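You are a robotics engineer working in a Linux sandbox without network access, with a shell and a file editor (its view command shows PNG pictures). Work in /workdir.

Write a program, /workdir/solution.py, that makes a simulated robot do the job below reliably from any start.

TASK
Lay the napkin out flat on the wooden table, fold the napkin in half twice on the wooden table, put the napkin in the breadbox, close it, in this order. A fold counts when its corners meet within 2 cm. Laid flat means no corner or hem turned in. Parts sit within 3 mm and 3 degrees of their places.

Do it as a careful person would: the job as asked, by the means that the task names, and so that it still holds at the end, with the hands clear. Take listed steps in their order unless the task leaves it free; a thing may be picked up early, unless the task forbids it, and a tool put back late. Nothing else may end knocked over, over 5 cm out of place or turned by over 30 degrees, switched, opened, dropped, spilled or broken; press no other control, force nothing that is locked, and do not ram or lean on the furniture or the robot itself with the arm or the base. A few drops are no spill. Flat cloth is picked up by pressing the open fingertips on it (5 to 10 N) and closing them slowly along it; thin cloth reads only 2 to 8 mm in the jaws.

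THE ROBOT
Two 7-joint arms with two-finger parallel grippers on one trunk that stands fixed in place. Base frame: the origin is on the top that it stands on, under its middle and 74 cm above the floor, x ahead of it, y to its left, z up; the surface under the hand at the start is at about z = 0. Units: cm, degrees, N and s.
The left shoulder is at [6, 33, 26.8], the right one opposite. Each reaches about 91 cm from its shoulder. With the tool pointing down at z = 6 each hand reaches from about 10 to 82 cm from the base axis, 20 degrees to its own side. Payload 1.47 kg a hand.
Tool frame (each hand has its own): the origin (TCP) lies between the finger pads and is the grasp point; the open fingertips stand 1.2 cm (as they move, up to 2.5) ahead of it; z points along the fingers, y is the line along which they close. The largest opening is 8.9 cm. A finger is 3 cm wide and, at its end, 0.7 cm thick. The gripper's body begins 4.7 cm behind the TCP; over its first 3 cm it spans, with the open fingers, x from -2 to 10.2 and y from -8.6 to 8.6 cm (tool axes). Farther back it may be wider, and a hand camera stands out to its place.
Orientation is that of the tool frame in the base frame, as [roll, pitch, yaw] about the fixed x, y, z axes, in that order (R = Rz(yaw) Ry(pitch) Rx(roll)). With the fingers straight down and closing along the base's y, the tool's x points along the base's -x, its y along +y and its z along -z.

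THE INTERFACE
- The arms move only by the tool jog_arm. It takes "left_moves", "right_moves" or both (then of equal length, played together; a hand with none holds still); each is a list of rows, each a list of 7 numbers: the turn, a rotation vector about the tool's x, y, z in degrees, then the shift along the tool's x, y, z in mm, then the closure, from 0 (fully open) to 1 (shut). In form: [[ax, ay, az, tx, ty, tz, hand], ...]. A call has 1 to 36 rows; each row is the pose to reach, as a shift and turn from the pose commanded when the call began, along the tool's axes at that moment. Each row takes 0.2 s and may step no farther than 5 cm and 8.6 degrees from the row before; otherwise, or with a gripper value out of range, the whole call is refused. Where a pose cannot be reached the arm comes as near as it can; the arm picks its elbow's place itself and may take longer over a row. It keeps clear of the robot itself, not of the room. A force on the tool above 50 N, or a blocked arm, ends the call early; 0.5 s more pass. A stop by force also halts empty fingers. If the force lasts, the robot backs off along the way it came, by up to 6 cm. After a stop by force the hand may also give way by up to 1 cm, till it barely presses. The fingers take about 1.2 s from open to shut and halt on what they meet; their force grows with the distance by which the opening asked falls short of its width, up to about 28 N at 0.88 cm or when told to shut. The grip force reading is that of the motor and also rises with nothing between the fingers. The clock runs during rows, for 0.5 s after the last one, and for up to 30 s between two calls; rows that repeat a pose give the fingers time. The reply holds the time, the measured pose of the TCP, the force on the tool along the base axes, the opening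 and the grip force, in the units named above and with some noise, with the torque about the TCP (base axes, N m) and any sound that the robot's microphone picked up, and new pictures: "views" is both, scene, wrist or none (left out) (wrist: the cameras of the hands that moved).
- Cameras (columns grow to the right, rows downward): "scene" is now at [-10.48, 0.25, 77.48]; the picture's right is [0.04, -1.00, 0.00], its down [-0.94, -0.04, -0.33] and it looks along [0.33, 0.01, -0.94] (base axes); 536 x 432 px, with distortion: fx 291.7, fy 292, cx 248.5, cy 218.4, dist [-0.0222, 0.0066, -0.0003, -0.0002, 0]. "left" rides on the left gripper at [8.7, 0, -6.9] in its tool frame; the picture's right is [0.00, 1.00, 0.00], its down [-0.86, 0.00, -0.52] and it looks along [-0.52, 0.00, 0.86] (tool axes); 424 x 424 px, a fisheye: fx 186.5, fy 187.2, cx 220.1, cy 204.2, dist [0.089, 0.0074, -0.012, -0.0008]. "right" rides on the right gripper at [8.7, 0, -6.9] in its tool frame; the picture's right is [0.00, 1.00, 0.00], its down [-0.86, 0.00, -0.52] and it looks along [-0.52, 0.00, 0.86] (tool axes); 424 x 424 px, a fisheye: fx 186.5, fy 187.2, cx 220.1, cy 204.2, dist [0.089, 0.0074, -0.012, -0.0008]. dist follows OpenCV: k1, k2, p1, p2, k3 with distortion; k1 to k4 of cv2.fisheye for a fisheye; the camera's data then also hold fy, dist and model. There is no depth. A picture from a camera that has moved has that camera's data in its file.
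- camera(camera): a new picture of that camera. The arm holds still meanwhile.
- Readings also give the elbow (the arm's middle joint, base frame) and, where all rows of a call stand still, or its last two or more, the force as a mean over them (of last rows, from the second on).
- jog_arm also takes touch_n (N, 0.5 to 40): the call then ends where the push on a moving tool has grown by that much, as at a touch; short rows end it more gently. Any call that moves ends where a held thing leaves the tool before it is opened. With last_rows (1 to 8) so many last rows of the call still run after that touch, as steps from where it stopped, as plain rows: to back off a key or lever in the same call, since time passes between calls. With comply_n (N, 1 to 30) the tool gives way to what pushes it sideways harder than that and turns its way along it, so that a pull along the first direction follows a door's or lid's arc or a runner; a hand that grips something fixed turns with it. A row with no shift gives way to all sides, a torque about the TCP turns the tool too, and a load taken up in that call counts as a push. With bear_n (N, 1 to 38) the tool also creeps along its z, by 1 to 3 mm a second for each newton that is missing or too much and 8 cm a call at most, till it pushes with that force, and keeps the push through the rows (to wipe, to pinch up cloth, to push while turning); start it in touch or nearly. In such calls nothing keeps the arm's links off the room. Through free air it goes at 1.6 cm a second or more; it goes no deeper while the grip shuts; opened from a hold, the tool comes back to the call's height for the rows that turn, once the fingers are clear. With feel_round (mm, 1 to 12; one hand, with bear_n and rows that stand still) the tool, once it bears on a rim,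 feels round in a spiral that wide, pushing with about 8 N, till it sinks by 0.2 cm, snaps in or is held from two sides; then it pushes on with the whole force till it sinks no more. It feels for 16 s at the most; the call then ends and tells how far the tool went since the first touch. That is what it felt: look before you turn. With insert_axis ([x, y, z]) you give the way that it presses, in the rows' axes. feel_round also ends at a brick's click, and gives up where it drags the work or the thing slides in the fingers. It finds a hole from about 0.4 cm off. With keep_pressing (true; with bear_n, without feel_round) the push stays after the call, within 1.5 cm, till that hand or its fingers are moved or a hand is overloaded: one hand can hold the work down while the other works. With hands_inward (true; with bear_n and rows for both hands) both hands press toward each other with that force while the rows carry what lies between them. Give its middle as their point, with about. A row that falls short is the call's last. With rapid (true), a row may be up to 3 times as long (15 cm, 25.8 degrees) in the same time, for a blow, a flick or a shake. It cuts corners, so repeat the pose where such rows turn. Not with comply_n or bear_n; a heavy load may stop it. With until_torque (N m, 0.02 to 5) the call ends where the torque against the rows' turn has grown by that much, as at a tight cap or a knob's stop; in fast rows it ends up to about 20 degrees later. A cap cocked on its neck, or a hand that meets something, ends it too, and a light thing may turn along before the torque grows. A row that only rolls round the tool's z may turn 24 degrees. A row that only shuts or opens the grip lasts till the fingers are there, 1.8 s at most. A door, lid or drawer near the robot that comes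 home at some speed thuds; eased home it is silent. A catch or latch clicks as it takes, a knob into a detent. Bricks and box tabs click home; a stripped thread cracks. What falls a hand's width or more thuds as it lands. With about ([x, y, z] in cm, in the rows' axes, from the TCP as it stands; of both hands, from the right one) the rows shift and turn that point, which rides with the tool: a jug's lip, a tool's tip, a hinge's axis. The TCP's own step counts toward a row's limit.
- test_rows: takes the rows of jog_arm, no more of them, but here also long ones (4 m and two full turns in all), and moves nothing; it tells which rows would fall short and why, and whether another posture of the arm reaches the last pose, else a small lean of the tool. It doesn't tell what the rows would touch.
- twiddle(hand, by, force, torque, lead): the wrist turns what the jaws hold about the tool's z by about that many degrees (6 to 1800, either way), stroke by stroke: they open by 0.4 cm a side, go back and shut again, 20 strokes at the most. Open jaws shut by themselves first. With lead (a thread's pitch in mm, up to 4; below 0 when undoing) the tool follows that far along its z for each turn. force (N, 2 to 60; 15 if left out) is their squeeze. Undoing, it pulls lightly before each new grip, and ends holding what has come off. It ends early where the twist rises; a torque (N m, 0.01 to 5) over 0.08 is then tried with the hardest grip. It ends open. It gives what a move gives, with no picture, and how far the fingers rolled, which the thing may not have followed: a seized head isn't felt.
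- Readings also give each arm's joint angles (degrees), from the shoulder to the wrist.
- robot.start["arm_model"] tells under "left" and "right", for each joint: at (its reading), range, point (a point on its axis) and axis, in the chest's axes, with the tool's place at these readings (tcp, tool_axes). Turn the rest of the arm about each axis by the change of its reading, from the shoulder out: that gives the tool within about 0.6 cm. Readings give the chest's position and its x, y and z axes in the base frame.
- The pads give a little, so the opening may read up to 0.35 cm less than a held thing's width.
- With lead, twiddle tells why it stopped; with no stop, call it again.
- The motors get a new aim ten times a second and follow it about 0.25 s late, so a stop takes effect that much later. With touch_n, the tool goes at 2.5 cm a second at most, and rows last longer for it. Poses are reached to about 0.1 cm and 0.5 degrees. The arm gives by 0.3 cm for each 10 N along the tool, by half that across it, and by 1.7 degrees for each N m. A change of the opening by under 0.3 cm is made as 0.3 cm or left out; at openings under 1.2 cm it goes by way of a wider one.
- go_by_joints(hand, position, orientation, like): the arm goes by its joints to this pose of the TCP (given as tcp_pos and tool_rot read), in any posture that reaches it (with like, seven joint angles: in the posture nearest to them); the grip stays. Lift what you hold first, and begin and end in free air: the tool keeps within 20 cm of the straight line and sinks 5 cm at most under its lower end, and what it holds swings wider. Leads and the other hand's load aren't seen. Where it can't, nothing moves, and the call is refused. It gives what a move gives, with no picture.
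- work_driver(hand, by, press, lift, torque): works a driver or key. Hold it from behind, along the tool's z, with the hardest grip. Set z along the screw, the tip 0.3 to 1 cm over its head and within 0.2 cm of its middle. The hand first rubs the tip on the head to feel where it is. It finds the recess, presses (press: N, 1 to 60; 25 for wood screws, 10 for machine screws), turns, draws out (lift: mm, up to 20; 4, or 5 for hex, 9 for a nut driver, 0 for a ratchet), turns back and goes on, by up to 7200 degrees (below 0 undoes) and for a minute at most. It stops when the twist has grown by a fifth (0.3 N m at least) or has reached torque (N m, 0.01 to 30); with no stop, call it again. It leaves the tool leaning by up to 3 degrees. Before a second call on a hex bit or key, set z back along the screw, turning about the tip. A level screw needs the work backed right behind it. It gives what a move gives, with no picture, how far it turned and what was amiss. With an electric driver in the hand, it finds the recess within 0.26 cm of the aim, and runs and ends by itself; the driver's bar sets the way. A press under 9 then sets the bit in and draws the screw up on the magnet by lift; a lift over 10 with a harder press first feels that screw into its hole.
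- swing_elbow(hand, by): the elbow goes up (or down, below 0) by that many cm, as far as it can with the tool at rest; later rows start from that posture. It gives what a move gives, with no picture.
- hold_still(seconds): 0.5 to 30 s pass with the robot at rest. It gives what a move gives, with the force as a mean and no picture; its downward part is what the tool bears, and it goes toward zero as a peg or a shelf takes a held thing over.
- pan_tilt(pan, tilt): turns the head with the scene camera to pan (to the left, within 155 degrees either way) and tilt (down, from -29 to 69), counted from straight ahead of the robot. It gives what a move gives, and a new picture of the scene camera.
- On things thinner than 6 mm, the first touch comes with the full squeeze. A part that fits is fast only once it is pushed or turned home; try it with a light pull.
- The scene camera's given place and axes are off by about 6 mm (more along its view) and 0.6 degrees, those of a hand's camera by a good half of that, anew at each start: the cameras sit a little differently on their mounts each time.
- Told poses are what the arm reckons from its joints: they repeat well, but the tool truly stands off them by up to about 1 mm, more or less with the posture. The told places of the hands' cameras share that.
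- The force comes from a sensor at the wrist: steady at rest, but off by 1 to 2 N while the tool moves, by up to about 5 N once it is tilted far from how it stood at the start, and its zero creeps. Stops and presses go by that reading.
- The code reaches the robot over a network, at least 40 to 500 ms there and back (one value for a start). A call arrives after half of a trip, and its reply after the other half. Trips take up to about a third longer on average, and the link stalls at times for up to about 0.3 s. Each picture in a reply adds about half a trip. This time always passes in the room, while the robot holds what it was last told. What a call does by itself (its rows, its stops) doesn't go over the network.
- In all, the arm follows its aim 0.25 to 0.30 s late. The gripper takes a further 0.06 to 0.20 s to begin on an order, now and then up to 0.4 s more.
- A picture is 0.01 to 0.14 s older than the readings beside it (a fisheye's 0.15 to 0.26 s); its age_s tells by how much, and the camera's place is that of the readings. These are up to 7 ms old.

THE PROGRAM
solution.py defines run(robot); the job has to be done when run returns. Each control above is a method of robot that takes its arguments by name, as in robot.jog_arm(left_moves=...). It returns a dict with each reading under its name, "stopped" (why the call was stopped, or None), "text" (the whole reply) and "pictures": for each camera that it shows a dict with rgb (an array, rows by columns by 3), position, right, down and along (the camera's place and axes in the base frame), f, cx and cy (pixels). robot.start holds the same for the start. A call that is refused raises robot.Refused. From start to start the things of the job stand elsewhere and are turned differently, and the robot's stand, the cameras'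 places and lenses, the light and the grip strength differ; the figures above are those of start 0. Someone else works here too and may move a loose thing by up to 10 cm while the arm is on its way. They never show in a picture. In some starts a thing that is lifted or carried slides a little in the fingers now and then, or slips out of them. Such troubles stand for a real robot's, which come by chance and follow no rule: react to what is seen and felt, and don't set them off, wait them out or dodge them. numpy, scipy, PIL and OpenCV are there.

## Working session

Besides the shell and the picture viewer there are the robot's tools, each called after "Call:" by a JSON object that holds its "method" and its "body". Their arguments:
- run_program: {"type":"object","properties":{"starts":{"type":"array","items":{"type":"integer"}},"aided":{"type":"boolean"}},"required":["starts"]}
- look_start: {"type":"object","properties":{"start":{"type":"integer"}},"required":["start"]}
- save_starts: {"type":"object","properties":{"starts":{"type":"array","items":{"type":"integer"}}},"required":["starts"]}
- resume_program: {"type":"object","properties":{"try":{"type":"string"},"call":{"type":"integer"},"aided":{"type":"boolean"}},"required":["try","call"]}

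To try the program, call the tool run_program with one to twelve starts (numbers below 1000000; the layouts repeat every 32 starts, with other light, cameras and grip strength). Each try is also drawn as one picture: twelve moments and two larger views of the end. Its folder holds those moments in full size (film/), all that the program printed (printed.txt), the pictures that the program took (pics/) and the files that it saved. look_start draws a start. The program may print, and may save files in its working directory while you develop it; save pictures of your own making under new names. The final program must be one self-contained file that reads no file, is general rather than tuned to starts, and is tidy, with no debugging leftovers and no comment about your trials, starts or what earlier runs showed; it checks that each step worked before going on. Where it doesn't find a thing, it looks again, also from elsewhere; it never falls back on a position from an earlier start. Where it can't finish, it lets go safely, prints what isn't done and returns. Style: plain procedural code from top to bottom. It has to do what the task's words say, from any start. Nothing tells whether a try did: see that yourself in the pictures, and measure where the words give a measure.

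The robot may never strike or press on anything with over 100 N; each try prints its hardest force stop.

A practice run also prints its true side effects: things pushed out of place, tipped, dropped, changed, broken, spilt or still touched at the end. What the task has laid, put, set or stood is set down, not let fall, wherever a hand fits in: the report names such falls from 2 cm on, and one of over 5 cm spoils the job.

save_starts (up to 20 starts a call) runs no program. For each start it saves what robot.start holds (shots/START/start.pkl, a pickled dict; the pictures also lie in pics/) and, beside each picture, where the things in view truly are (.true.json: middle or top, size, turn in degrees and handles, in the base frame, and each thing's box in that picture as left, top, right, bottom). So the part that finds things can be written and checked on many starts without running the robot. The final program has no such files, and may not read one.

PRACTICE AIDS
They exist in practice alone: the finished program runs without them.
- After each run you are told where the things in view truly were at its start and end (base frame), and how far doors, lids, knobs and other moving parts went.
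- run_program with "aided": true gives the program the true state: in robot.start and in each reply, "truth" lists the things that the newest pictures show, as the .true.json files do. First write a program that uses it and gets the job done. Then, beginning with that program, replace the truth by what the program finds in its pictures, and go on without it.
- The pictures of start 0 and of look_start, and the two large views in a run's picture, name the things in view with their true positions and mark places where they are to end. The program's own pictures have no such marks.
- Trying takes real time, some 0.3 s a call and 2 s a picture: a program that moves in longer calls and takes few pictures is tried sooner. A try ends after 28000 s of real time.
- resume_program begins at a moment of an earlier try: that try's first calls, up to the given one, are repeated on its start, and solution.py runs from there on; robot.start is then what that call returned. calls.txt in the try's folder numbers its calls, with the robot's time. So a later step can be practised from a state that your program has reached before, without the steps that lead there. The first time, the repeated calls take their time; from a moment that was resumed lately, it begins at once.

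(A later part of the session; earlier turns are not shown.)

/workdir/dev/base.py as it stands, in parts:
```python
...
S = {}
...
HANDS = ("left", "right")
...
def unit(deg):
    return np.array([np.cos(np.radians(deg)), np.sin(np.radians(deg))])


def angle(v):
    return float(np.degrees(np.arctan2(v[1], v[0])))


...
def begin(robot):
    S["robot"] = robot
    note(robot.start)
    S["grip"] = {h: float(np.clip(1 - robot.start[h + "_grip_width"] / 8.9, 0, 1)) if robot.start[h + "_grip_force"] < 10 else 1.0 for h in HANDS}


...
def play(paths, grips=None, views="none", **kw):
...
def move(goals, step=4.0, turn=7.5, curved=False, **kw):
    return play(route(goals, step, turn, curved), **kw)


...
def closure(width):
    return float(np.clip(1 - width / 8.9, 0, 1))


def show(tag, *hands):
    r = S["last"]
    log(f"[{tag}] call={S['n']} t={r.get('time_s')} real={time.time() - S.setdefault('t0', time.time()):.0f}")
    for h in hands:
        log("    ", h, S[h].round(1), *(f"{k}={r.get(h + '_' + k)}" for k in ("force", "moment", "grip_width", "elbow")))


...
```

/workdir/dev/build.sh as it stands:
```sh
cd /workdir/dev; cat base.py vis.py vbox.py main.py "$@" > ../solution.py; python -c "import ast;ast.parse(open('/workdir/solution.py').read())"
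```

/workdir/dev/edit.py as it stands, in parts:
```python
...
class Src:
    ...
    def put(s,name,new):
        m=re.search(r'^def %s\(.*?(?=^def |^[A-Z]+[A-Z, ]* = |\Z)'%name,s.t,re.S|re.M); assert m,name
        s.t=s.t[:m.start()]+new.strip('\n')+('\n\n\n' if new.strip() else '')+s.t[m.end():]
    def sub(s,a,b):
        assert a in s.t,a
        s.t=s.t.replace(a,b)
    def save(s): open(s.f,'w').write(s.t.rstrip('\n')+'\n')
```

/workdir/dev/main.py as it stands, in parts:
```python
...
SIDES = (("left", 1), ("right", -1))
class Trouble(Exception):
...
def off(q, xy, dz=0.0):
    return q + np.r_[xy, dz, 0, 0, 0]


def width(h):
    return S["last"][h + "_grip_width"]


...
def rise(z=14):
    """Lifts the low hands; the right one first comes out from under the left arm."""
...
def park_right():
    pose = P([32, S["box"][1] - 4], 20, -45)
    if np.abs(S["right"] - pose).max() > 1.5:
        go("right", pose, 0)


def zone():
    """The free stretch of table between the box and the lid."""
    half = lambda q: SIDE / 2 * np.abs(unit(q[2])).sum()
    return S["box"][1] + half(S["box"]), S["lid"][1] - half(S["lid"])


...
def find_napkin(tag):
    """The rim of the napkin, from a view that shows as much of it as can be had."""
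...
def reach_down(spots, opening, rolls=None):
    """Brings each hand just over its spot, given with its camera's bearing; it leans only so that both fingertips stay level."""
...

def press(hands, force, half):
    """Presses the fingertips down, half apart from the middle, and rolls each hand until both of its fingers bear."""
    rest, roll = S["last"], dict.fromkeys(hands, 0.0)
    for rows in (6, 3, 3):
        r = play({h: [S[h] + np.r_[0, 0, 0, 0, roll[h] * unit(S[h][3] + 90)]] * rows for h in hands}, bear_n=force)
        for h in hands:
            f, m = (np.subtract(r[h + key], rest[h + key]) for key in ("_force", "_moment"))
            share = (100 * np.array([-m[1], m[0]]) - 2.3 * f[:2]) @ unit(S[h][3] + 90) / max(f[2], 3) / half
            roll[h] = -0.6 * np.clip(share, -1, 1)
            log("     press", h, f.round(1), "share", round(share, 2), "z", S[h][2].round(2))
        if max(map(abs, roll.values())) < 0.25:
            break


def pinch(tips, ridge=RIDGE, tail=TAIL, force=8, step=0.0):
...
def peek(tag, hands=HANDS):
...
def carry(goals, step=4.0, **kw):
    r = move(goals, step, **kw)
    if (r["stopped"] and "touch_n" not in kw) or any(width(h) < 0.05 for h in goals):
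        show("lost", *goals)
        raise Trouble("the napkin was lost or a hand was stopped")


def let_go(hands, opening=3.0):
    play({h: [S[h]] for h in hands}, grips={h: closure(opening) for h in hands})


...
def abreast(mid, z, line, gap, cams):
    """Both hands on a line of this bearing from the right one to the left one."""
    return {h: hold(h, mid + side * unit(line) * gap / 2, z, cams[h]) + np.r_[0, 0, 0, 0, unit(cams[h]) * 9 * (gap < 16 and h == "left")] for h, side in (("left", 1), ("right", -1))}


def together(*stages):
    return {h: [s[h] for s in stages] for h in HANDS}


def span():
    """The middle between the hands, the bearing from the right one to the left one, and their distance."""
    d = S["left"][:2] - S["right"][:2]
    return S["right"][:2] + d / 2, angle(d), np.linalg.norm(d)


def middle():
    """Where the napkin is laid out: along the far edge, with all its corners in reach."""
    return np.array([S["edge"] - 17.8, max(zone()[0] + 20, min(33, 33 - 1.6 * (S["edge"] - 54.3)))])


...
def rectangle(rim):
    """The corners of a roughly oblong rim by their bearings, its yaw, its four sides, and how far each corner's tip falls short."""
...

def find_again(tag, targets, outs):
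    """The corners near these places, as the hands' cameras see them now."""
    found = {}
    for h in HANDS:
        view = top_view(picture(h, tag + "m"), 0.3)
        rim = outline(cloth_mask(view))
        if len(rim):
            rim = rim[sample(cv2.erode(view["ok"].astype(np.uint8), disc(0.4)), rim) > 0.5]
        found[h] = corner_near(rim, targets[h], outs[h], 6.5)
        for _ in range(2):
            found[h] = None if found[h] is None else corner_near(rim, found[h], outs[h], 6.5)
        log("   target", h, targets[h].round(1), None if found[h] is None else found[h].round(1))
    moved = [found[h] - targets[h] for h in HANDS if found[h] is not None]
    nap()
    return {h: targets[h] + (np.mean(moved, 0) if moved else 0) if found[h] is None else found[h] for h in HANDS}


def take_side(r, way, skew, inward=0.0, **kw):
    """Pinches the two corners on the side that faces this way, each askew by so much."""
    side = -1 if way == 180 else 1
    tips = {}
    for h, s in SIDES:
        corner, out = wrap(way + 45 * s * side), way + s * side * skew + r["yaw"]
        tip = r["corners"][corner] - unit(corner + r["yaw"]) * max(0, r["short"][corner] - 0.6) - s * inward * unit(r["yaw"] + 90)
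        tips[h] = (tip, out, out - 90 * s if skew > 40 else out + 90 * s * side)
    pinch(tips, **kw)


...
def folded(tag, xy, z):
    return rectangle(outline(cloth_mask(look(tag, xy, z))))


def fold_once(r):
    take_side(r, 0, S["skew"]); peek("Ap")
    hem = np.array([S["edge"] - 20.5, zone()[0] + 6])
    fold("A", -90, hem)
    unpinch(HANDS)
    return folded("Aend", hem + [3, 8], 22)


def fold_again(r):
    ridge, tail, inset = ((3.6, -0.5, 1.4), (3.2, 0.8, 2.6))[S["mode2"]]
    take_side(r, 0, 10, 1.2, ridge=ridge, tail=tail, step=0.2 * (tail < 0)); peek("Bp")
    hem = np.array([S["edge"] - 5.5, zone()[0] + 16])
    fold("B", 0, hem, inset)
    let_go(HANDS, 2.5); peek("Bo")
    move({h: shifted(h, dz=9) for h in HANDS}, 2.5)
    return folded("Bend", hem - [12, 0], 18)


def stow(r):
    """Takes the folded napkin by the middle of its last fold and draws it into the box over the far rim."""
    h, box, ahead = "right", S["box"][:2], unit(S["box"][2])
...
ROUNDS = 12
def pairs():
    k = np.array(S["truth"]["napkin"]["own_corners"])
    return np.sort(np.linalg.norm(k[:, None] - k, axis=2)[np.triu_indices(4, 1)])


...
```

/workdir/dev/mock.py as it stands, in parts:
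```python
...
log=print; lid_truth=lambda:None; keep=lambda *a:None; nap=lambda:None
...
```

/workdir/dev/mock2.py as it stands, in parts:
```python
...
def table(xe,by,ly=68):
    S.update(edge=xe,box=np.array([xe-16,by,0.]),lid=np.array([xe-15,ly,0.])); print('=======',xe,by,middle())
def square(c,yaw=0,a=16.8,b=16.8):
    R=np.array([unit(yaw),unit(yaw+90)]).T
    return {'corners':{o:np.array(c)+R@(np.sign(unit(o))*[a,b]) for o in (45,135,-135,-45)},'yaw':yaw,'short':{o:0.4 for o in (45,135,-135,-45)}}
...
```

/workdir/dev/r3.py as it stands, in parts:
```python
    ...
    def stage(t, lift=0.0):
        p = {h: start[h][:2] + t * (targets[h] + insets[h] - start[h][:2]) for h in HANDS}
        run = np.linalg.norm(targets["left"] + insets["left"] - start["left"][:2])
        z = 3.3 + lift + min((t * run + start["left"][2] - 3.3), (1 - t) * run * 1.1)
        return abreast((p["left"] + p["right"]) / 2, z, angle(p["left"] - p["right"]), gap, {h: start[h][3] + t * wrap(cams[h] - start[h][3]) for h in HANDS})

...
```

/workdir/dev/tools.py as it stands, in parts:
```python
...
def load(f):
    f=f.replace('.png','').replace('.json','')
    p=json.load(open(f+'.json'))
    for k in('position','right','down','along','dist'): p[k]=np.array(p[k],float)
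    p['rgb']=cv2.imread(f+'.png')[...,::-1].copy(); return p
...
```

```bash
cd /workdir/runs; for d in 021* 022* 025*; do echo "== $d"; grep "^\[\|napkin\|  left \[\|  right \[\|true mids" $d/log.txt | sed 's/force=.*grip_width/w/; s/elbow.*//; s/ real=.*//' | cut -c1-150 | head -42; done; ls 021* 022*
```

```text
== 021_start0
[ridge] call=5 t=189.1
     left [36.  19.4  2.7 64.5 -0.7  0.3] w=0.25 joint angles=[7.8, -0.4, 16.7, 158.6, 0.3, 21.1, 88.7]
     right [ 35.4   8.3   2.7 -91.    0.1  -0.3] w=0.31 joint angles=[28.8, 27.8, 26.0, 119.8, -19.8, 36.2, 159.3]
     napkin [[20.8, 21.0, 0.4], [51.2, 19.7, 0.1], [51.1, 21.5, 0.1], [22.4, 22.0, 0.2]] 0.42 2.9 apart [ 1.8  1.9 28.7 28.9 30.3 30.4]
[hang] call=9 t=193.7
     left [30.  19.4 20.  79.1  0.4 -0.3] w=0.25 joint angles=[12.2, -39.4, 15.7, 154.4, 10.8, 64.8, 98.8]
     right [ 29.9   8.   20.  -88.8  -0.3  -0. ] w=0.31 joint angles=[26.6, 3.0, 33.8, 118.7, -2.3, 58.7, 150.3]
     napkin [[27.2, 20.0, 2.0], [30.4, 19.3, 1.6], [31.4, 22.9, 3.3], [28.2, 18.7, 4.4]] 0.09 19.8 apart [2.9 3.3 3.6 4.1 5.3 5.4]
[down] call=12 t=198.2
     left [45.3 19.5  3.5 79.1 -0.3 -0.3] w=0.25 joint angles=[2.7, 11.5, 15.7, 140.4, -7.2, 28.6, 103.5]
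     right [ 45.2   8.    3.3 -88.7   0.4   0.1] w=0.31 joint angles=[25.6, 36.2, 23.3, 103.8, -19.2, 44.4, 147.4]
     napkin [[29.6, 20.6, 1.5], [30.5, 18.3, 0.1], [32.7, 23.5, 0.1], [32.0, 19.5, 1.2]] 0.25 3.3 apart [2.2 2.7 2.8 4.2 4.5 5.6]
[quarter] call=19 t=208.3
     napkin [[29.5, 20.6, 1.6], [30.4, 18.3, 0.1], [32.7, 23.5, 0.1], [31.9, 19.5, 1.2]] 0.26 3.4 apart [2.2 2.7 2.9 4.2 4.6 5.7]
== 022_start0
[ridge] call=5 t=190.0
     left [ 35.9  19.    2.7 129.3  -0.8   0.2] w=0.2 joint angles=[-4.6, -0.4, 29.8, 158.5, 0.1, 21.0, 154.4]
     right [ 35.5   8.3   2.7 -90.9  -0.1  -0.9] w=0.53 joint angles=[28.6, 27.6, 26.0, 120.3, -19.8, 35.3, 159.0]
     napkin [[19.7, 20.7, 0.5], [50.9, 19.8, 0.1], [51.1, 21.0, 0.1], [20.8, 22.1, 0.3]] 0.42 2.3 apart [ 1.2  1.8 30.2 30.3 31.2 31.4]
[hang] call=9 t=194.8
     left [ 29.9  19.1  20.  112.   -0.1   0.8] w=0.2 joint angles=[4.7, -42.1, 22.4, 154.7, 17.1, 65.7, 126.7]
     right [ 30.2   8.   20.1 -89.2   0.2  -0.3] w=0.28 joint angles=[26.5, 3.3, 33.4, 118.4, -1.8, 58.7, 150.0]
     napkin [[27.4, 23.0, 3.3], [31.4, 18.3, 1.2], [36.4, 18.8, 3.2], [27.8, 24.1, 4.7]] 0.08 19.7 apart [ 1.8  5.4  6.5  7.7  9.9 10.2]
[down] call=12 t=199.2
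     left [ 45.3  19.4   3.4 111.1  -0.5   0. ] w=0.2 joint angles=[-9.6, 12.6, 27.6, 140.5, -12.6, 28.4, 139.5]
     right [ 45.2   8.2   3.6 -88.2   0.3  -0.2] w=0.28 joint angles=[25.0, 36.2, 24.0, 103.5, -19.5, 44.5, 147.1]
     napkin [[31.8, 23.1, 0.2], [33.4, 16.5, 0.1], [37.0, 16.5, 0.1], [31.9, 23.9, 0.1]] 0.24 3.2 apart [0.8 3.6 6.8 7.6 8.4 9. ]
[quarter] call=19 t=210.6
     napkin [[31.7, 23.1, 0.1], [33.4, 16.5, 0.1], [37.0, 16.5, 0.1], [31.8, 23.9, 0.1]] 0.25 2.9 apart [0.8 3.6 6.8 7.6 8.5 9. ]
== 025_start0
[u01] call=3 t=146.7
     napkin [[17.8, 5.5, 0.1], [51.3, 6.8, 1.0], [52.0, 39.7, 0.1], [18.2, 39.0, 0.3]] 0.99 1.0 apart [32.9 33.5 33.5 33.8 46.2 48.4]
[ridge] call=8 t=159.6
     left [50.2 22.7  2.6  0.4 -0.5  0.1] w=0.36 joint angles=[12.3, 17.6, 0.8, 132.7, -0.6, 29.2, 13.9]
     right [19.7 22.7  2.6  0.1  0.3 -0.6] w=0.31 joint angles=[51.8, 38.8, 27.5, 102.8, -24.0, 43.8, 91.5]
     napkin [[17.8, 8.6, 0.1], [51.5, 9.7, 1.0], [52.4, 36.9, 0.1], [18.2, 36.4, 0.4]] 0.85 2.8 apart [27.2 27.8 33.7 34.2 42.7 44.7]
[hang] call=10 t=163.4
     left [50.2 37.  20.1 -0.1  0.5 -0.3] w=0.2 joint angles=[3.0, -2.8, -7.9, 124.6, -0.9, 58.6, -4.5]
     right [ 19.6  37.   19.9  -0.1  -2.5 -12. ] w=0.31 joint angles=[62.7, 45.2, 27.9, 64.2, -22.6, 63.1, 89.5]
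     napkin [[18.1, 36.0, 3.0], [51.5, 35.4, 3.9], [52.5, 36.8, 3.5], [18.6, 37.1, 3.8]] 0.09 20.3 apart [ 1.4  1.8 32.9 33.4 33.9 34.4]
[down] call=12 t=168.2
     left [ 50.3  12.1   3.7   0.6  -0.1 -25.3] w=0.2 joint angles=[31.1, 30.1, 2.8, 109.4, -26.5, 58.2, 51.8]
     right [ 19.7  12.1   3.6   0.3   0.1 -25.5] w=0.31 joint angles=[35.9, 19.1, 29.3, 146.9, -21.8, -6.9, 83.8]
     napkin [[17.7, 27.1, 0.5], [50.9, 25.9, 0.1], [52.5, 27.1, 0.4], [18.3, 26.8, 0.6]] 0.47 3.8 apart [ 0.7  2.  32.6 33.2 34.2 34.8]
[half] call=20 t=178.7
     napkin [[17.7, 27.1, 0.5], [50.9, 25.9, 0.1], [52.5, 27.1, 0.4], [18.3, 26.8, 0.6]] 0.5 1.9 apart [ 0.7  2.  32.6 33.2 34.2 34.8]
[ridge] call=25 t=192.2
     left [35.3 25.5  2.8 89.8 -0.5  6. ] w=0.39 joint angles=[4.8, -5.3, 9.4, 164.0, 19.3, 20.4, 85.9]
     right [ 35.2  13.1   2.8 -90.4  -0.3  -6.4] w=0.48 joint angles=[43.7, 29.1, 13.5, 116.4, -6.4, 29.9, 151.0]
     napkin [[20.2, 27.2, 0.5], [48.3, 26.0, 0.1], [49.5, 27.3, 0.5], [21.3, 27.0, 0.5]] 0.42 2.8 apart [ 1.1  1.8 27.  28.1 28.2 29.3]
[hang] call=27 t=195.7
     left [27.  21.5 20.2 90.3  0.7  8.1] w=0.28 joint angles=[7.4, -52.4, 12.4, 161.4, 19.0, 69.9, 99.0]
     right [ 27.    8.6  20.  -89.5   0.1  -7.6] w=0.48 joint angles=[42.4, -3.6, 19.2, 127.5, 6.4, 49.4, 147.3]
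     napkin [[26.7, 21.2, 0.8], [27.9, 22.3, 3.7], [29.1, 23.2, 3.7], [25.5, 22.2, 3.4]] 0.06 20.2 apart [1.5 2.4 3.  3.3 3.7 4.3]
[down] call=29 t=200.4
     left [50.  21.4  4.  90.5 17.4  8. ] w=0.28 joint angles=[-0.2, 25.4, 11.0, 115.8, 7.5, 55.3, 95.8]
     right [ 50.    8.8   3.9 -90.   18.   -8.1] w=0.48 joint angles=[28.6, 47.2, 12.6, 80.8, 9.3, 62.4, 123.0]
     napkin [[32.6, 21.3, 0.6], [36.0, 22.6, 1.1], [36.5, 23.8, 0.1], [35.1, 22.1, 1.5]] 0.24 3.9 apart [1.1 1.6 2.6 2.8 3.7 4.7]
[quarter] call=36 t=210.7
     napkin [[32.6, 21.2, 0.6], [36.0, 22.6, 1.1], [36.5, 23.8, 0.1], [35.1, 22.1, 1.5]] 0.26 2.6 apart [1.1 1.6 2.6 2.8 3.7 4.7]
021_start0:
calls.txt
film
film.png
k006_p.pkl
k007_p.pkl
k010_h.pkl
k011_h.pkl
k013_d.pkl
k014_d.pkl
k019_quarter.pkl
log.txt
pics
printed.txt
solution.py

022_start0:
calls.txt
film
film.png
k006_p.pkl
k007_p.pkl
k010_h.pkl
k011_h.pkl
k013_d.pkl
k014_d.pkl
k019_quarter.pkl
log.txt
pics
printed.txt
solution.py
```

```bash
cd /workdir/dev; cp main.py main_v5.py; cat r1.py; cat > mkres.py <<'EOF'
import pickle,sys,numpy as np
d=pickle.load(open(sys.argv[1],'rb'))['S']
f=lambda a:np.round(a,3).tolist()
open('res.py','w').write(f'''

def restore(robot):
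    begin(robot)
    S.update(rounds=ROUNDS, real=1500, t0=time.time(), used=[], peek=True, out={{}}, skew=50, mount={{"left": np.array({f(d["mount"]["left"])}), "right": np.array({f(d["mount"]["right"])})}}, box=np.array({f(d["box"])}), lid=np.array({f(d["lid"])}), edge={d["edge"]:.2f})
''')
EOF
python mkres.py ../runs/035_start0/k186_u10.pkl; cat res.py; grep -n "u10" -A3 ../runs/035_start0/log.txt | cut -c1-220; sed -n 184,190p ../runs/035_start0/calls.txt | cut -c1-150; grep -h "^\[u" -A2 ../runs/035_start{5,8,9,28}/log.txt | grep -B1 -A1 " 0\.9[6-9] \| 1\.0 [0-9]" | cut -c1-200 | head -40
```

```text
def restore(robot, mount, box, lid, edge):
    begin(robot)
    S.update(mount={h: np.array(m) for h, m in zip(HANDS, mount)}, box=np.array(box), lid=np.array(lid), edge=edge, rounds=ROUNDS, used=[], out={}, peek=True)


M0 = ([-0.21, .39, -.01], [-.01, .36, -.05])
M8 = ([-.18, .58, -.62], [.05, .29, -.76])
M9 = ([-.03, .55, -.38], [.08, .32, -.65])


def restore(robot):
    begin(robot)
    S.update(rounds=ROUNDS, real=1500, t0=time.time(), used=[], peek=True, out={}, skew=50, mount={"left": np.array([-0.209, 0.39, -0.02]), "right": np.array([-0.009, 0.359, -0.04])}, box=np.array([38.2, -13.6, 0.0]), lid=np.array([39.272, 66.91, -0.034]), edge=54.36)
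285:[u10] call=186 t=418.4 real=1485
286-     napkin [[19.6, 14.7, 0.1], [19.8, 48.8, 0.1], [54.1, 49.3, 0.1], [53.5, 15.6, 0.3]] 1.0 0.7 apart [33.7 33.9 34.1 34.3 47.3 48.9]
287-   rect {45: [53.7, 48.9], 135: [19.6, 49.2], -135: [19.6, 15.0], -45: [53.5, 15.1]} yaw 0 sides [34.2 34.2 33.9 33.8] short [ 0.6  0.6 -0.1  0.7] area 1154 dent 0.4
288-     press left [-1.7  0.4  9.3] share -0.38 z 2.56
184 415.5 s jog_arm
185 418.4 s jog_arm
186 418.7 s camera
187 422.6 s jog_arm
188 425.9 s jog_arm
189 427.8 s jog_arm
190 430.3 s jog_arm
[u04] call=73 t=141.4 real=418
     napkin [[53.9, 48.6, 0.1], [22.1, 46.6, 0.1], [20.8, 14.6, 0.1], [53.9, 15.5, 0.1]] 0.96 0.8 apart [31.9 32.  33.1 33.1 44.5 47.5]
   rect {45: [54.2, 48.8], 135: [21.2, 47.4], -135: [21.4, 14.4], -45: [54.0, 15.4]} yaw 0 sides [33.  33.  32.6 33.4] short [0.9 1.  0.3 0.4] area 1104 dent 0.8
--
[u05] call=92 t=179.9 real=538
     napkin [[51.7, 50.6, 0.1], [20.0, 47.3, 0.1], [19.4, 16.8, 0.1], [53.0, 16.9, 0.1]] 0.96 1.4 apart [30.5 31.9 33.6 33.7 44.9 46.8]
   rect {45: [52.2, 51.0], 135: [19.0, 49.2], -135: [19.8, 15.5], -45: [53.1, 17.0]} yaw 2 sides [33.2 33.7 33.3 34. ] short [0.8 2.4 0.4 0.3] area 1115 dent 2.1
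--
[u06] call=102 t=194.5 real=569
     napkin [[51.4, 51.2, 0.1], [18.7, 48.7, 0.1], [19.0, 16.9, 0.1], [52.2, 17.4, 0.1]] 0.98 1.3 apart [31.8 32.8 33.2 33.8 45.8 47.2]
   rect {45: [51.7, 51.8], 135: [17.8, 49.6], -135: [19.2, 16.2], -45: [52.4, 17.5]} yaw 2 sides [33.9 33.5 33.3 34.3] short [0.8 1.8 0.4 0.3] area 1137 dent 1.4
--
[u07] call=120 t=232.7 real=689
     napkin [[54.0, 49.5, 0.1], [21.4, 47.2, 0.1], [20.3, 14.8, 0.4], [54.0, 15.1, 0.1]] 0.98 0.7 apart [32.4 32.7 33.7 34.4 45.8 48.4]
   rect {45: [54.1, 49.4], 135: [20.4, 48.6], -135: [20.6, 14.5], -45: [54.2, 15.2]} yaw 0 sides [33.7 34.  33.6 34.3] short [0.2 1.9 0.5 0.4] area 1150 dent 1.7
--
[u08] call=130 t=246.9 real=718
     napkin [[52.8, 50.7, 0.1], [19.8, 48.6, 0.1], [19.1, 16.1, 0.6], [53.1, 16.5, 0.1]] 0.99 0.6 apart [32.5 33.1 34.  34.2 46.3 48.3]
   rect {45: [52.9, 50.9], 135: [18.9, 49.9], -135: [19.5, 15.7], -45: [53.1, 16.6]} yaw 1 sides [34.  34.2 33.6 34.3] short [0.5 2.  0.5 0.3] area 1158 dent 1.6
--
[u10] call=167 t=321.8 real=987
     napkin [[18.6, 47.8, 0.2], [20.1, 16.0, 0.1], [53.0, 17.0, 0.7], [51.2, 51.0, 0.2]] 0.97 1.3 apart [31.8 32.8 32.9 34.1 46.2 46.8]
   rect {45: [51.3, 51.1], 135: [18.7, 48.6], -135: [19.3, 14.9], -45: [53.1, 16.8]} yaw 3 sides [32.7 33.7 33.8 34.4] short [0.4 1.  0.5 0.4] area 1131 dent 1.4
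--
[u12] call=205 t=397.9 real=1225
     napkin [[19.8, 49.4, 0.1], [20.7, 16.7, 0.1], [53.6, 15.5, 0.5], [53.5, 49.7, 0.4]] 1.0 0.7 apart [32.7 32.9 33.7 34.2 46.5 47.9]
   rect {45: [53.6, 50.0], 135: [20.0, 48.5], -135: [19.8, 15.5], -45: [53.7, 15.4]} yaw 0 sides [33.6 33.  33.9 34.6] short [0.6 0.9 0.8 0.5] area 1147 dent 0.8
--
[u04] call=65 t=133.3 real=440
     napkin [[25.0, 35.0, 0.1], [58.1, 38.1, 0.1], [55.0, 4.3, 0.3], [24.9, 8.9, 0.1]] 0.96 1.8 apart [26.1 30.5 33.2 33.9 42.9 44.2]
   rect {45: [57.7, 38.3], 135: [24.1, 39.3], -135: [21.2, 7.3], -45: [54.8, 4.6]} yaw -5 sides [33.6 32.1 33.7 33.9] short [0.1 1.2 2.1 0.8] area 1121 dent 1.5
--
[u05] call=85 t=173.2 real=577
     napkin [[27.4, 38.3, 0.1], [59.9, 39.2, 0.1], [55.3, 5.2, 0.4], [25.1, 11.9, 0.1]] 0.96 1.7 apart [26.5 30.9 32.5 34.3 43.3 44.2]
   rect {45: [59.6, 39.4], 135: [26.4, 42.7], -135: [21.9, 10.3], -45: [55.1, 5.5]} yaw -7 sides [33.4 32.7 33.6 34.2] short [0.5 2.7 1.9 0.7] area 1120 dent 1.9
--
[u06] call=104 t=213.8 real=699
     napkin [[26.3, 41.0, 0.1], [59.5, 42.3, 0.1], [59.5, 8.3, 0.5], [28.3, 10.7, 0.1]] 0.98 1.4 apart [30.4 31.3 33.2 34.  44.4 46.6]
   rect {45: [59.0, 42.6], 135: [25.6, 42.1], -135: [25.4, 8.5], -45: [59.0, 8.2]} yaw 0 sides [33.4 33.6 33.6 34.4] short [0.1 0.8 2.  0.4] area 1136 dent 1.4
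--
```

```bash
cd /workdir/dev; cat edit.py; cat > /tmp/ed.py <<'EOF'
from edit import Src
s=Src('main.py')
s.put('press','''def press(hands, force, half):
    """Presses the fingertips down, half apart from the middle, and rolls each hand until both of its fingers bear."""
    rest, roll = S["last"], dict.fromkeys(hands, 0.0)
    for rows in (6, 3, 3, 3, 3):
        r = play({h: [S[h] + np.r_[0, 0, 0, 0, roll[h] * unit(S[h][3] + 90)]] * rows for h in hands}, bear_n=force)
        shares = {}
        for h in hands:
            f, m = (np.subtract(r[h + key], rest[h + key]) for key in ("_force", "_moment"))
            shares[h] = (100 * np.array([-m[1], m[0]]) - 2.3 * f[:2]) @ unit(S[h][3] + 90) / max(f[2], 3) / half
            roll[h] = -2.8 / half * np.clip(shares[h], -1, 1)
        log("     press", *(f"{h} {shares[h]:.2f} z {S[h][2]:.2f}" for h in hands))
        if max(map(abs, shares.values())) < 0.45:
            break
''')
for name in ('find_again','take_side','fold'):
    s.put(name,'')
s.put('fold_once','''def take_middle(r, cams, insets, ridge):
    """Pinches up a ridge along the line on which the far half is to meet the near half."""
    c = r["corners"]
    mids = {h: (c[45 * s] + c[135 * s]) / 2 for h, s in SIDES}
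    line = angle(c[45] + c[-45] - c[135] - c[-135]) + 90
    if S.get("true mids"):
        k = np.array(S["truth"]["napkin"]["own_corners"])[:, :2]
        log("   true", k.tolist())
    spots = {h: mids[h] - s * insets[h] * unit(line) for h, s in SIDES}
    log("   spots", spots, round(line, 1))
    reach_down({h: (spots[h], line + cams[h]) for h in HANDS}, ridge)
    press(HANDS, 8, ridge / 2 + 0.35)
    widths = list(np.linspace(ridge, 0, 11)[1:]) + [0]
    play({h: [S[h]] * len(widths) for h in HANDS}, grips={h: [closure(w) for w in widths] for h in HANDS}, bear_n=8)
    show("ridge", *HANDS)
    if any(width(h) < 0.1 for h in HANDS):
        raise Trouble("a pinch came up empty")


def held_line():
    """Gives a function for the two hands' poses as they carry a line between them: its middle, height and bearing, and the hands' lean."""
    (_, line, gap), cams = span(), {h: S[h][3] for h in HANDS}
    return lambda xy, z, to, lean=(0, 0): {h: q + np.r_[0, 0, 0, 0, lean] for h, q in abreast(np.asarray(xy, float), z, to, gap + 0.1, {h: cams[h] + to - line for h in HANDS}).items()}


def leave(way):
    """Lets go of a crease and draws the hands off it this way."""
    let_go(HANDS, 2.0)
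    move({h: [off(S[h], 2.5 * unit(way), 1.2), off(S[h], 4 * unit(way), 8) * [1, 1, 1, 1, 0.5, 0.5]] for h in HANDS}, 2)


def fold_once(r):
    """Lifts the napkin by its middle line and trails it down with the halves together, the crease to the right."""
    take_middle(r, {"left": 0, "right": 0}, {"left": 1.6, "right": 1.6}, 5.2); peek("Ap")
    (mid, line, _), stage = span(), held_line()
    x, y = S["edge"] - 18, zone()[0] + 5
    carry(together(stage(mid, 19, line), stage([x, y + 22], 20, line / 2), stage([x, y + 25], 20, 0), stage([x, y + 25], 20, 0)), 2.5)
    show("hang", *HANDS); peek("Ah", ["left"])
    carry(together(*[stage([x, y + s], z, 0, (0, -lean)) for s, z, lean in ((23.5, 17.3, 0), (21, 15.8, 0), (16, 14.8, 2), (10.5, 10.8, 10), (5, 6.3, 18), (0, 3.7, 25))]), 2)
    show("down", *HANDS); peek("Ad", ["left"])
    leave(-90)
    return folded("Aend", [x - 2, y + 8], 24)
''')
s.put('fold_again','''def fold_again(r):
    """Lifts the strip by its middle and draws it in over the table's far edge, which combs the four layers together."""
    take_middle(r, {"left": 0, "right": 180}, {"left": 2.0, "right": 1.3}, S.get("ridge2", 7.0)); peek("Bp")
    (mid, line, _), stage = span(), held_line()
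    x, y = S["edge"], zone()[0] + 14
    carry(together(stage(mid, 19, line), stage([x + 3, y], 20, 90), stage([x + 3, y], 20, 90)), 2.5)
    show("hang", *HANDS); peek("Bh", ["left"])
    carry(together(*[stage([x + s, y], z, 90, (-lean, 0)) for s, z, lean in ((3, 9, 0), (-1, 6.5, 0), (-8, 4.6, 12), (-20, 3.9, 22))]), 2)
    show("down", *HANDS); peek("Bd", ["left"])
    leave(180)
    return folded("Bend", [x - 16, y], 18)
''')
s.save()
EOF
python /tmp/ed.py; grep -n "^def " main.py | sed -n '38,60p'
cat > r5.py <<'EOF'


def run(robot):
    restore(robot)
    S["true mids"] = True
    try:
        r = rectangle(find_napkin("u01")["rim"])
        r = fold_once(r)
        r = fold_again(r)
        if pairs()[5] < 5:
            stow(r)
    except Trouble as e:
        log("   TROUBLE:", e)
EOF
sh build.sh res.py r5.py; cat mock3.py; cat mock.py | head -60
```

```text
import re
class Src:
    def __init__(s,f): s.f=f; s.t=open(f).read()
    def put(s,name,new):
        m=re.search(r'^def %s\(.*?(?=^def |^[A-Z]+[A-Z, ]* = |\Z)'%name,s.t,re.S|re.M); assert m,name
        s.t=s.t[:m.start()]+new.strip('\n')+('\n\n\n' if new.strip() else '')+s.t[m.end():]
    def sub(s,a,b):
        assert a in s.t,a
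        s.t=s.t.replace(a,b)
    def save(s): open(s.f,'w').write(s.t.rstrip('\n')+'\n')
399:def lies_open(r):
403:def lies_well(r):
408:def assign(a, b):
416:def best_hem(sv):
446:def long_way(sv):
465:def best_tip(sv):
479:def press_out(r, curled):
488:def take(pair):
492:def lay_flat():
536:def find_again(tag, targets, outs):
553:def take_side(r, way, skew, inward=0.0, **kw):
564:def fold(tag, way, hem, inset=BITE - 0.2):
590:def folded(tag, xy, z):
594:def fold_once(r):
602:def fold_again(r):
612:def stow(r):
630:def measure(name, z):
646:def take_lid():
660:def push_lid_aside():
672:def close_box():
704:def pairs():
709:def run(robot):
exec(open('/workdir/dev/mock2.py').read().split("if __name__")[0])
log=lambda *a: None if 'press' in a[0] or 'hem?' in a[0] else print(*a)
S.update(skew=62,mode2=0)
L=lambda f: pickle.load(open(sorted(glob.glob('/workdir/runs/'+f))[0],'rb'))
def load_sv(f):
    d=L(f); b=d['truth']['breadbox']['centre']; table(b[0]+16,b[1]); m.pic=d['pic']; v=top_view(d['pic'],0.4); return survey(v,cloth_mask(v))
for s in (0,9):
    sv=load_sv(f'034_start{s}/k*_u04.pkl'); t=best_tip(sv); print(t); drape(*t); show('end','left')
for f in ('034_start8/k022*','034_start2/k022*','034_start9/k024*'):
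    sv=load_sv(f); rise(); park_right(); take(long_way(sv)); spread(-1,dict.fromkeys(HANDS,90)); print('t',m.t)
for f in ('034_start8/k022*','034_start9/k024*','034_start9/k119*','034_start0/k133*','034_start0/k155*'):
    sv=load_sv(f); rise(); park_right(); merit,hem,side,chord=best_hem(sv); print(hem,side); take(hem); spread(side, dict.fromkeys(HANDS, S["skew"]),(chord < 32) * (CLOTH - 2 * BITE * unit(S["skew"])[1])); print('t',m.t)
for xe,by in ((54.3,-14),(59.3,-9),(59.3,-19)):
    table(xe,by); rise(); park_right()
    fold_once(square(middle())); fold_again(square([xe-21,by+12+14.4],0,16.8,8.4)); stow(square([xe-14,by+12+16],0,8.4,8.4))
exec(open('/workdir/dev/tools.py').read()); exec(open('/workdir/dev/main.py').read())
log=print; lid_truth=lambda:None; keep=lambda *a:None; nap=lambda:None
class Mock:
    class Refused(Exception): pass
    def __init__(s):
        s.p={'left':np.array([34.3,43.6,34.]),'right':np.array([38.5,7,33.])}; s.R={h:np.diag([-1.,1,-1]) for h in HANDS}; s.w={h:8.88 for h in HANDS}; s.t=0
        s.tw={h:twist(h,s.p[h],179.9) for h in HANDS}; s.pic=None; s.start=s.rep()
    def rep(s):
        r={'time_s':round(s.t,1),'stopped':None,'text':'','pictures':{h:s.pic for h in HANDS}}
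        for h in HANDS:
            r[h+'_tcp_pos']=s.p[h].tolist(); r[h+'_tool_rot']=Rot.from_matrix(s.R[h]).as_euler('xyz',degrees=True).tolist(); r[h+'_grip_width']=max(s.w[h],0.2); r[h+'_grip_force']=0; r[h+'_force']=[0,0,0]; r[h+'_moment']=[0,0,0]
            r[h+'_joint angles']=[0,0,0,0,0,0,s.tw[h]*(1 if h=='left' else -1)]
        return r
    def track(s,h):
        s.tw[h]+=wrap(twist(h,s.p[h],angle(s.R[h][:2,0]))-s.tw[h])
        if abs(s.tw[h])>165: print('  !!twist',h,round(s.tw[h]),s.p[h].round(1))
        r=np.linalg.norm(s.p[h][:2]-BASE[h])
        if r<23 or r>77: print('  !!radius',h,r.round(1),s.p[h].round(1))
    def jog_arm(s,left_moves=None,right_moves=None,**kw):
        for h,rows in (('left',left_moves),('right',right_moves)):
            if rows is None: continue
            assert len(rows)<=36
            if len(rows)==36: print('  (36 rows)')
            p0,R0=s.p[h].copy(),s.R[h].copy()
            for r in rows:
                p=p0+R0@np.array(r[3:6])/10; R=R0@Rot.from_rotvec(r[:3],degrees=True).as_matrix()
                assert np.linalg.norm(p-s.p[h])<=5 and np.degrees(Rot.from_matrix(s.R[h].T@R).magnitude())<=8.6,(h,p,s.p[h],np.degrees(Rot.from_matrix(s.R[h].T@R).magnitude()))
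                assert 0<=r[6]<=1
                s.p[h],s.R[h],s.w[h]=p,R,8.88*(1-r[6]); s.track(h)
            n=len(rows)
        s.t+=0.2*n+0.7
        return s.rep()
    def go_by_joints(s,hand,position,orientation,like):
        s.p[hand]=np.array(position); s.R[hand]=Rot.from_euler('xyz',orientation,degrees=True).as_matrix(); s.tw[hand]=twist(hand,s.p[hand],angle(s.R[hand][:2,0])); s.t+=3
        return s.rep()
    def camera(s,camera): return s.rep()
    def hold_still(s,seconds): return s.rep()
m=Mock(); begin(m)
L=lambda f: pickle.load(open(sorted(glob.glob('/workdir/runs/'+f))[0],'rb'))
m.pic=L('014_start0/k*_zone.pkl')['pic']; S['box']=np.array([38.3,-14,0])
S['rounds'],S['used']=7,[]
print(survey_table())
def rim(f):
    d=L(f); m.pic=d['pic']; tr=d['truth']
    S['box']=np.r_[tr['breadbox']['centre'][:2],0]; S['lid']=np.r_[tr['breadbox lid']['centre'][:2],0]; S['edge']=S['box'][0]+16
    print('=====',f,S['box'],S['lid'])
    return find_napkin('x')
if __name__=='__main__':
    for s in (0,1,5,8):
        sv=rim(f'006_start{s}/k*_heap.pkl'); t=best_tip(sv); print(t); drape(*t)
    sv=rim('006_start8/k*_laid1.pkl'); t=best_tip(sv); print(t); drape(*t)
    for f in ('006_start8/k*_flat.pkl','006_start5/k*_flat.pkl','006_start18/k*_flat.pkl','010_start8/k*_Bflat.pkl'):
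        sv=rim(f); spread(*best_hem(sv))
    r=rectangle(rim('011_start8/k*_Aflat.pkl')['rim']); m.pic=L('012_start8/k*_Bflat.pkl')['pic']
    press_out(r,[-135,45]); r=fold_once(r); r=fold_again(r); r['corners']={45:np.array([45,25.]),135:np.array([28.5,25]),-135:np.array([28.5,8.]),-45:np.array([45,8.])}; stow(r)Traceback (most recent call last):
  File "/tmp/ed.py", line 1, in <module>
    from edit import Src
ModuleNotFoundError: No module named 'edit'
```

```bash
cd /workdir/dev; PYTHONPATH=. python /tmp/ed.py; sh build.sh res.py r5.py; cat mock2.py; cat > mock4.py <<'EOF'
exec(open('/workdir/dev/mock2.py').read().split("if __name__")[0])
log=lambda *a: None if 'press' in a[0] or 'hem?' in a[0] or a[0].startswith('  ') else print(*a)
S.update(skew=62,out={})
for xe,by in ((54.3,-14),(59.3,-9),(59.3,-19),(54.3,-9)):
    table(xe,by); rise(); park_right()
    fold_once(square(middle())); fold_again(square([xe-18,by+12+11.4],0,16.8,8.4)); stow(square([xe-14,by+12+14],0,8.4,8.4))
EOF
python mock4.py 2>&1 | grep -v "^\[" | tail -30
```

```text
src=open('/workdir/dev/mock.py').read().split("S['rounds'],S['used']")[0].replace("r<23 or r>77","r<19 or r>75")
exec(src)
S.update(mount={h:np.zeros(3) for h in HANDS},rounds=7,used=[],out={})
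def table(xe,by,ly=68):
    S.update(edge=xe,box=np.array([xe-16,by,0.]),lid=np.array([xe-15,ly,0.])); print('=======',xe,by,middle())
def square(c,yaw=0,a=16.8,b=16.8):
    R=np.array([unit(yaw),unit(yaw+90)]).T
    return {'corners':{o:np.array(c)+R@(np.sign(unit(o))*[a,b]) for o in (45,135,-135,-45)},'yaw':yaw,'short':{o:0.4 for o in (45,135,-135,-45)}}
show=lambda tag,*hs: print('  ',tag,*[(S[h].round(0).tolist(),round(m.tw[h])) for h in hs])
find_again=lambda tag,t,o:t
folded=lambda *a:(rise(),park_right())
if __name__=='__main__':
  for xe,by in ((54.3,-14),(59.3,-9)):
    table(xe,by)
    for way,sk in ((0,{"left": 68, "right": 45}),(180,{"left": 45, "right": 68})):
        take_side(square(middle()),way,sk); spread(sk); unpinch(HANDS)
    fold_once(square(middle()))
    fold_again(square([xe-21,by+12+15.4],0,16.8,8.4))
   down ([34.0, 19.0, 4.0, 90.0, -22.0, 9.0], 115) ([34.0, 5.0, 4.0, -90.0, -22.0, 0.0], -143)
   pinch ([35.0, 12.0, 3.0, -90.0, -5.0, -0.0], -147)
   down ([32.0, -14.0, 4.0, -90.0, -0.0, -0.0], -126)
======= 59.3 -9 [41.5 25. ]
   ridge ([42.0, 40.0, 3.0, 90.0, -0.0, 0.0], 79) ([42.0, 10.0, 3.0, 90.0, -0.0, 0.0], 40)
   hang ([57.0, 33.0, 20.0, -0.0, -0.0, 0.0], 0) ([26.0, 33.0, 20.0, 0.0, -2.0, -7.0], -73)
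   down ([57.0, 8.0, 4.0, 0.0, -0.0, -25.0], 26) ([26.0, 8.0, 4.0, 0.0, -0.0, -25.0], -64)
   ridge ([41.0, 21.0, 3.0, 90.0, 0.0, 8.0], 109) ([41.0, 7.0, 3.0, -90.0, 0.0, -0.0], -139)
   hang ([62.0, 24.0, 20.0, 90.0, 0.0, 9.0], 99) ([62.0, 10.0, 20.0, -90.0, -9.0, -7.0], -127)
   down ([39.0, 24.0, 4.0, 90.0, -22.0, 9.0], 104) ([39.0, 10.0, 4.0, -90.0, -22.0, -0.0], -142)
   pinch ([40.0, 17.0, 3.0, -90.0, -5.0, -0.0], -145)
   down ([37.0, -9.0, 4.0, -90.0, -0.0, -0.0], -127)
======= 59.3 -19 [41.5 25. ]
   ridge ([42.0, 40.0, 3.0, 90.0, -0.0, 0.0], 79) ([41.0, 10.0, 3.0, 90.0, 0.0, 0.0], 40)
   hang ([57.0, 23.0, 20.0, 0.0, -0.0, 0.0], 11) ([26.0, 23.0, 20.0, 0.0, 0.0, 0.0], -70)
   down ([57.0, -2.0, 4.0, 0.0, -0.0, -25.0], 35) ([26.0, -2.0, 4.0, -0.0, 0.0, -25.0], -57)
   ridge ([41.0, 11.0, 3.0, 90.0, -0.0, 8.0], 122) ([41.0, -3.0, 3.0, -90.0, 0.0, -0.0], -131)
   hang ([62.0, 14.0, 20.0, 90.0, -0.0, 9.0], 109) ([62.0, 0.0, 20.0, -90.0, -0.0, -0.0], -121)
   down ([39.0, 14.0, 4.0, 90.0, -22.0, 9.0], 118) ([39.0, 0.0, 4.0, -90.0, -22.0, -0.0], -135)
   pinch ([40.0, 7.0, 3.0, -90.0, -5.0, 0.0], -139)
   down ([37.0, -19.0, 4.0, -90.0, -0.0, -0.0], -114)
======= 54.3 -9 [36.5 33. ]
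   ridge ([37.0, 48.0, 3.0, 90.0, -0.0, 0.0], 64) ([37.0, 18.0, 3.0, 90.0, -0.0, 0.0], 31)
   hang ([52.0, 33.0, 20.0, -0.0, -0.0, 0.0], 0) ([21.0, 33.0, 20.0, 0.0, -1.0, -7.0], -77)
   down ([52.0, 8.0, 4.0, 0.0, -0.0, -25.0], 29) ([21.0, 8.0, 4.0, 0.0, -0.0, -25.0], -70)
   ridge ([36.0, 21.0, 3.0, 90.0, -0.0, 8.0], 112) ([36.0, 7.0, 3.0, -90.0, 0.0, -0.0], -143)
   hang ([57.0, 24.0, 20.0, 90.0, 0.0, 9.0], 100) ([57.0, 10.0, 20.0, -90.0, -2.0, -2.0], -130)
   down ([34.0, 24.0, 4.0, 90.0, -22.0, 9.0], 106) ([34.0, 10.0, 4.0, -90.0, -22.0, -0.0], -147)
   pinch ([35.0, 17.0, 3.0, -90.0, -5.0, 0.0], -149)
   down ([32.0, -9.0, 4.0, -90.0, -0.0, -0.0], -132)
```

```bash
cd /workdir/dev; cat > /tmp/ed.py <<'EOF'
from edit import Src
s=Src('main.py')
s.sub('x, y = S["edge"] - 18, zone()[0] + 5','x, y = S["edge"] - 18, zone()[0] + 8')
s.sub('stage([x, y + 22], 20, line / 2), stage([x, y + 25], 20, 0), stage([x, y + 25], 20, 0)','stage([x, y + 21], 20, line / 2), stage([x, y + 23], 20, 0), stage([x, y + 23], 20, 0)')
s.sub('((23.5, 17.3, 0), (21, 15.8, 0), (16, 14.8, 2), (10.5, 10.8, 10), (5, 6.3, 18), (0, 3.7, 25))','((22, 17.3, 0), (19.5, 15.8, 0), (15, 14.6, 2), (10, 10.8, 8), (5, 6.3, 13), (0, 3.7, 16))')
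s.save()
EOF
PYTHONPATH=. python /tmp/ed.py; sh build.sh res.py r5.py
```

```text
(no output)
```

Call:
{"method": "resume_program", "body": {"try": "035_start0", "call": 185, "aided": true}}

```text
start 0: the program ran to its end; ended at 548 s after 58 calls; force stops 0; side effects: none; picture: runs/036_start0/film.png
truly, at the start (base frame, cm): napkin middle [7.6, 58.5, 1.8], its own corners [[5.6, 62.8, 0.1], [13.8, 66.0, 1.2], [14.9, 55.0, 0.4], [-1.5, 51.3, 0.1]], 27% lying open; wooden table top [15.3, 16.0, 0.0], turned -90.0 degrees; breadbox inside top [38.3, -14.0, 0.6], turned 90.0 degrees; breadbox lid middle [39.3, 58.0, 2.1], turned 90.0 degrees; breadbox middle [38.3, -14.0, 2.5], turned 90.0 degrees
truly, at the end (base frame, cm): napkin middle [39.3, -13.6, 1.2], its own corners [[48.7, -7.1, 0.7], [45.5, -6.0, 1.3], [48.5, -6.2, 2.0], [48.2, -6.9, 0.7]], 25% lying open; wooden table top [15.3, 16.0, 0.0], turned -90.0 degrees; breadbox inside top [38.3, -14.0, 0.6], turned 90.0 degrees; breadbox lid middle [39.2, 66.9, 2.1], turned 90.0 degrees; breadbox middle [38.3, -14.0, 2.5], turned 90.0 degrees
```

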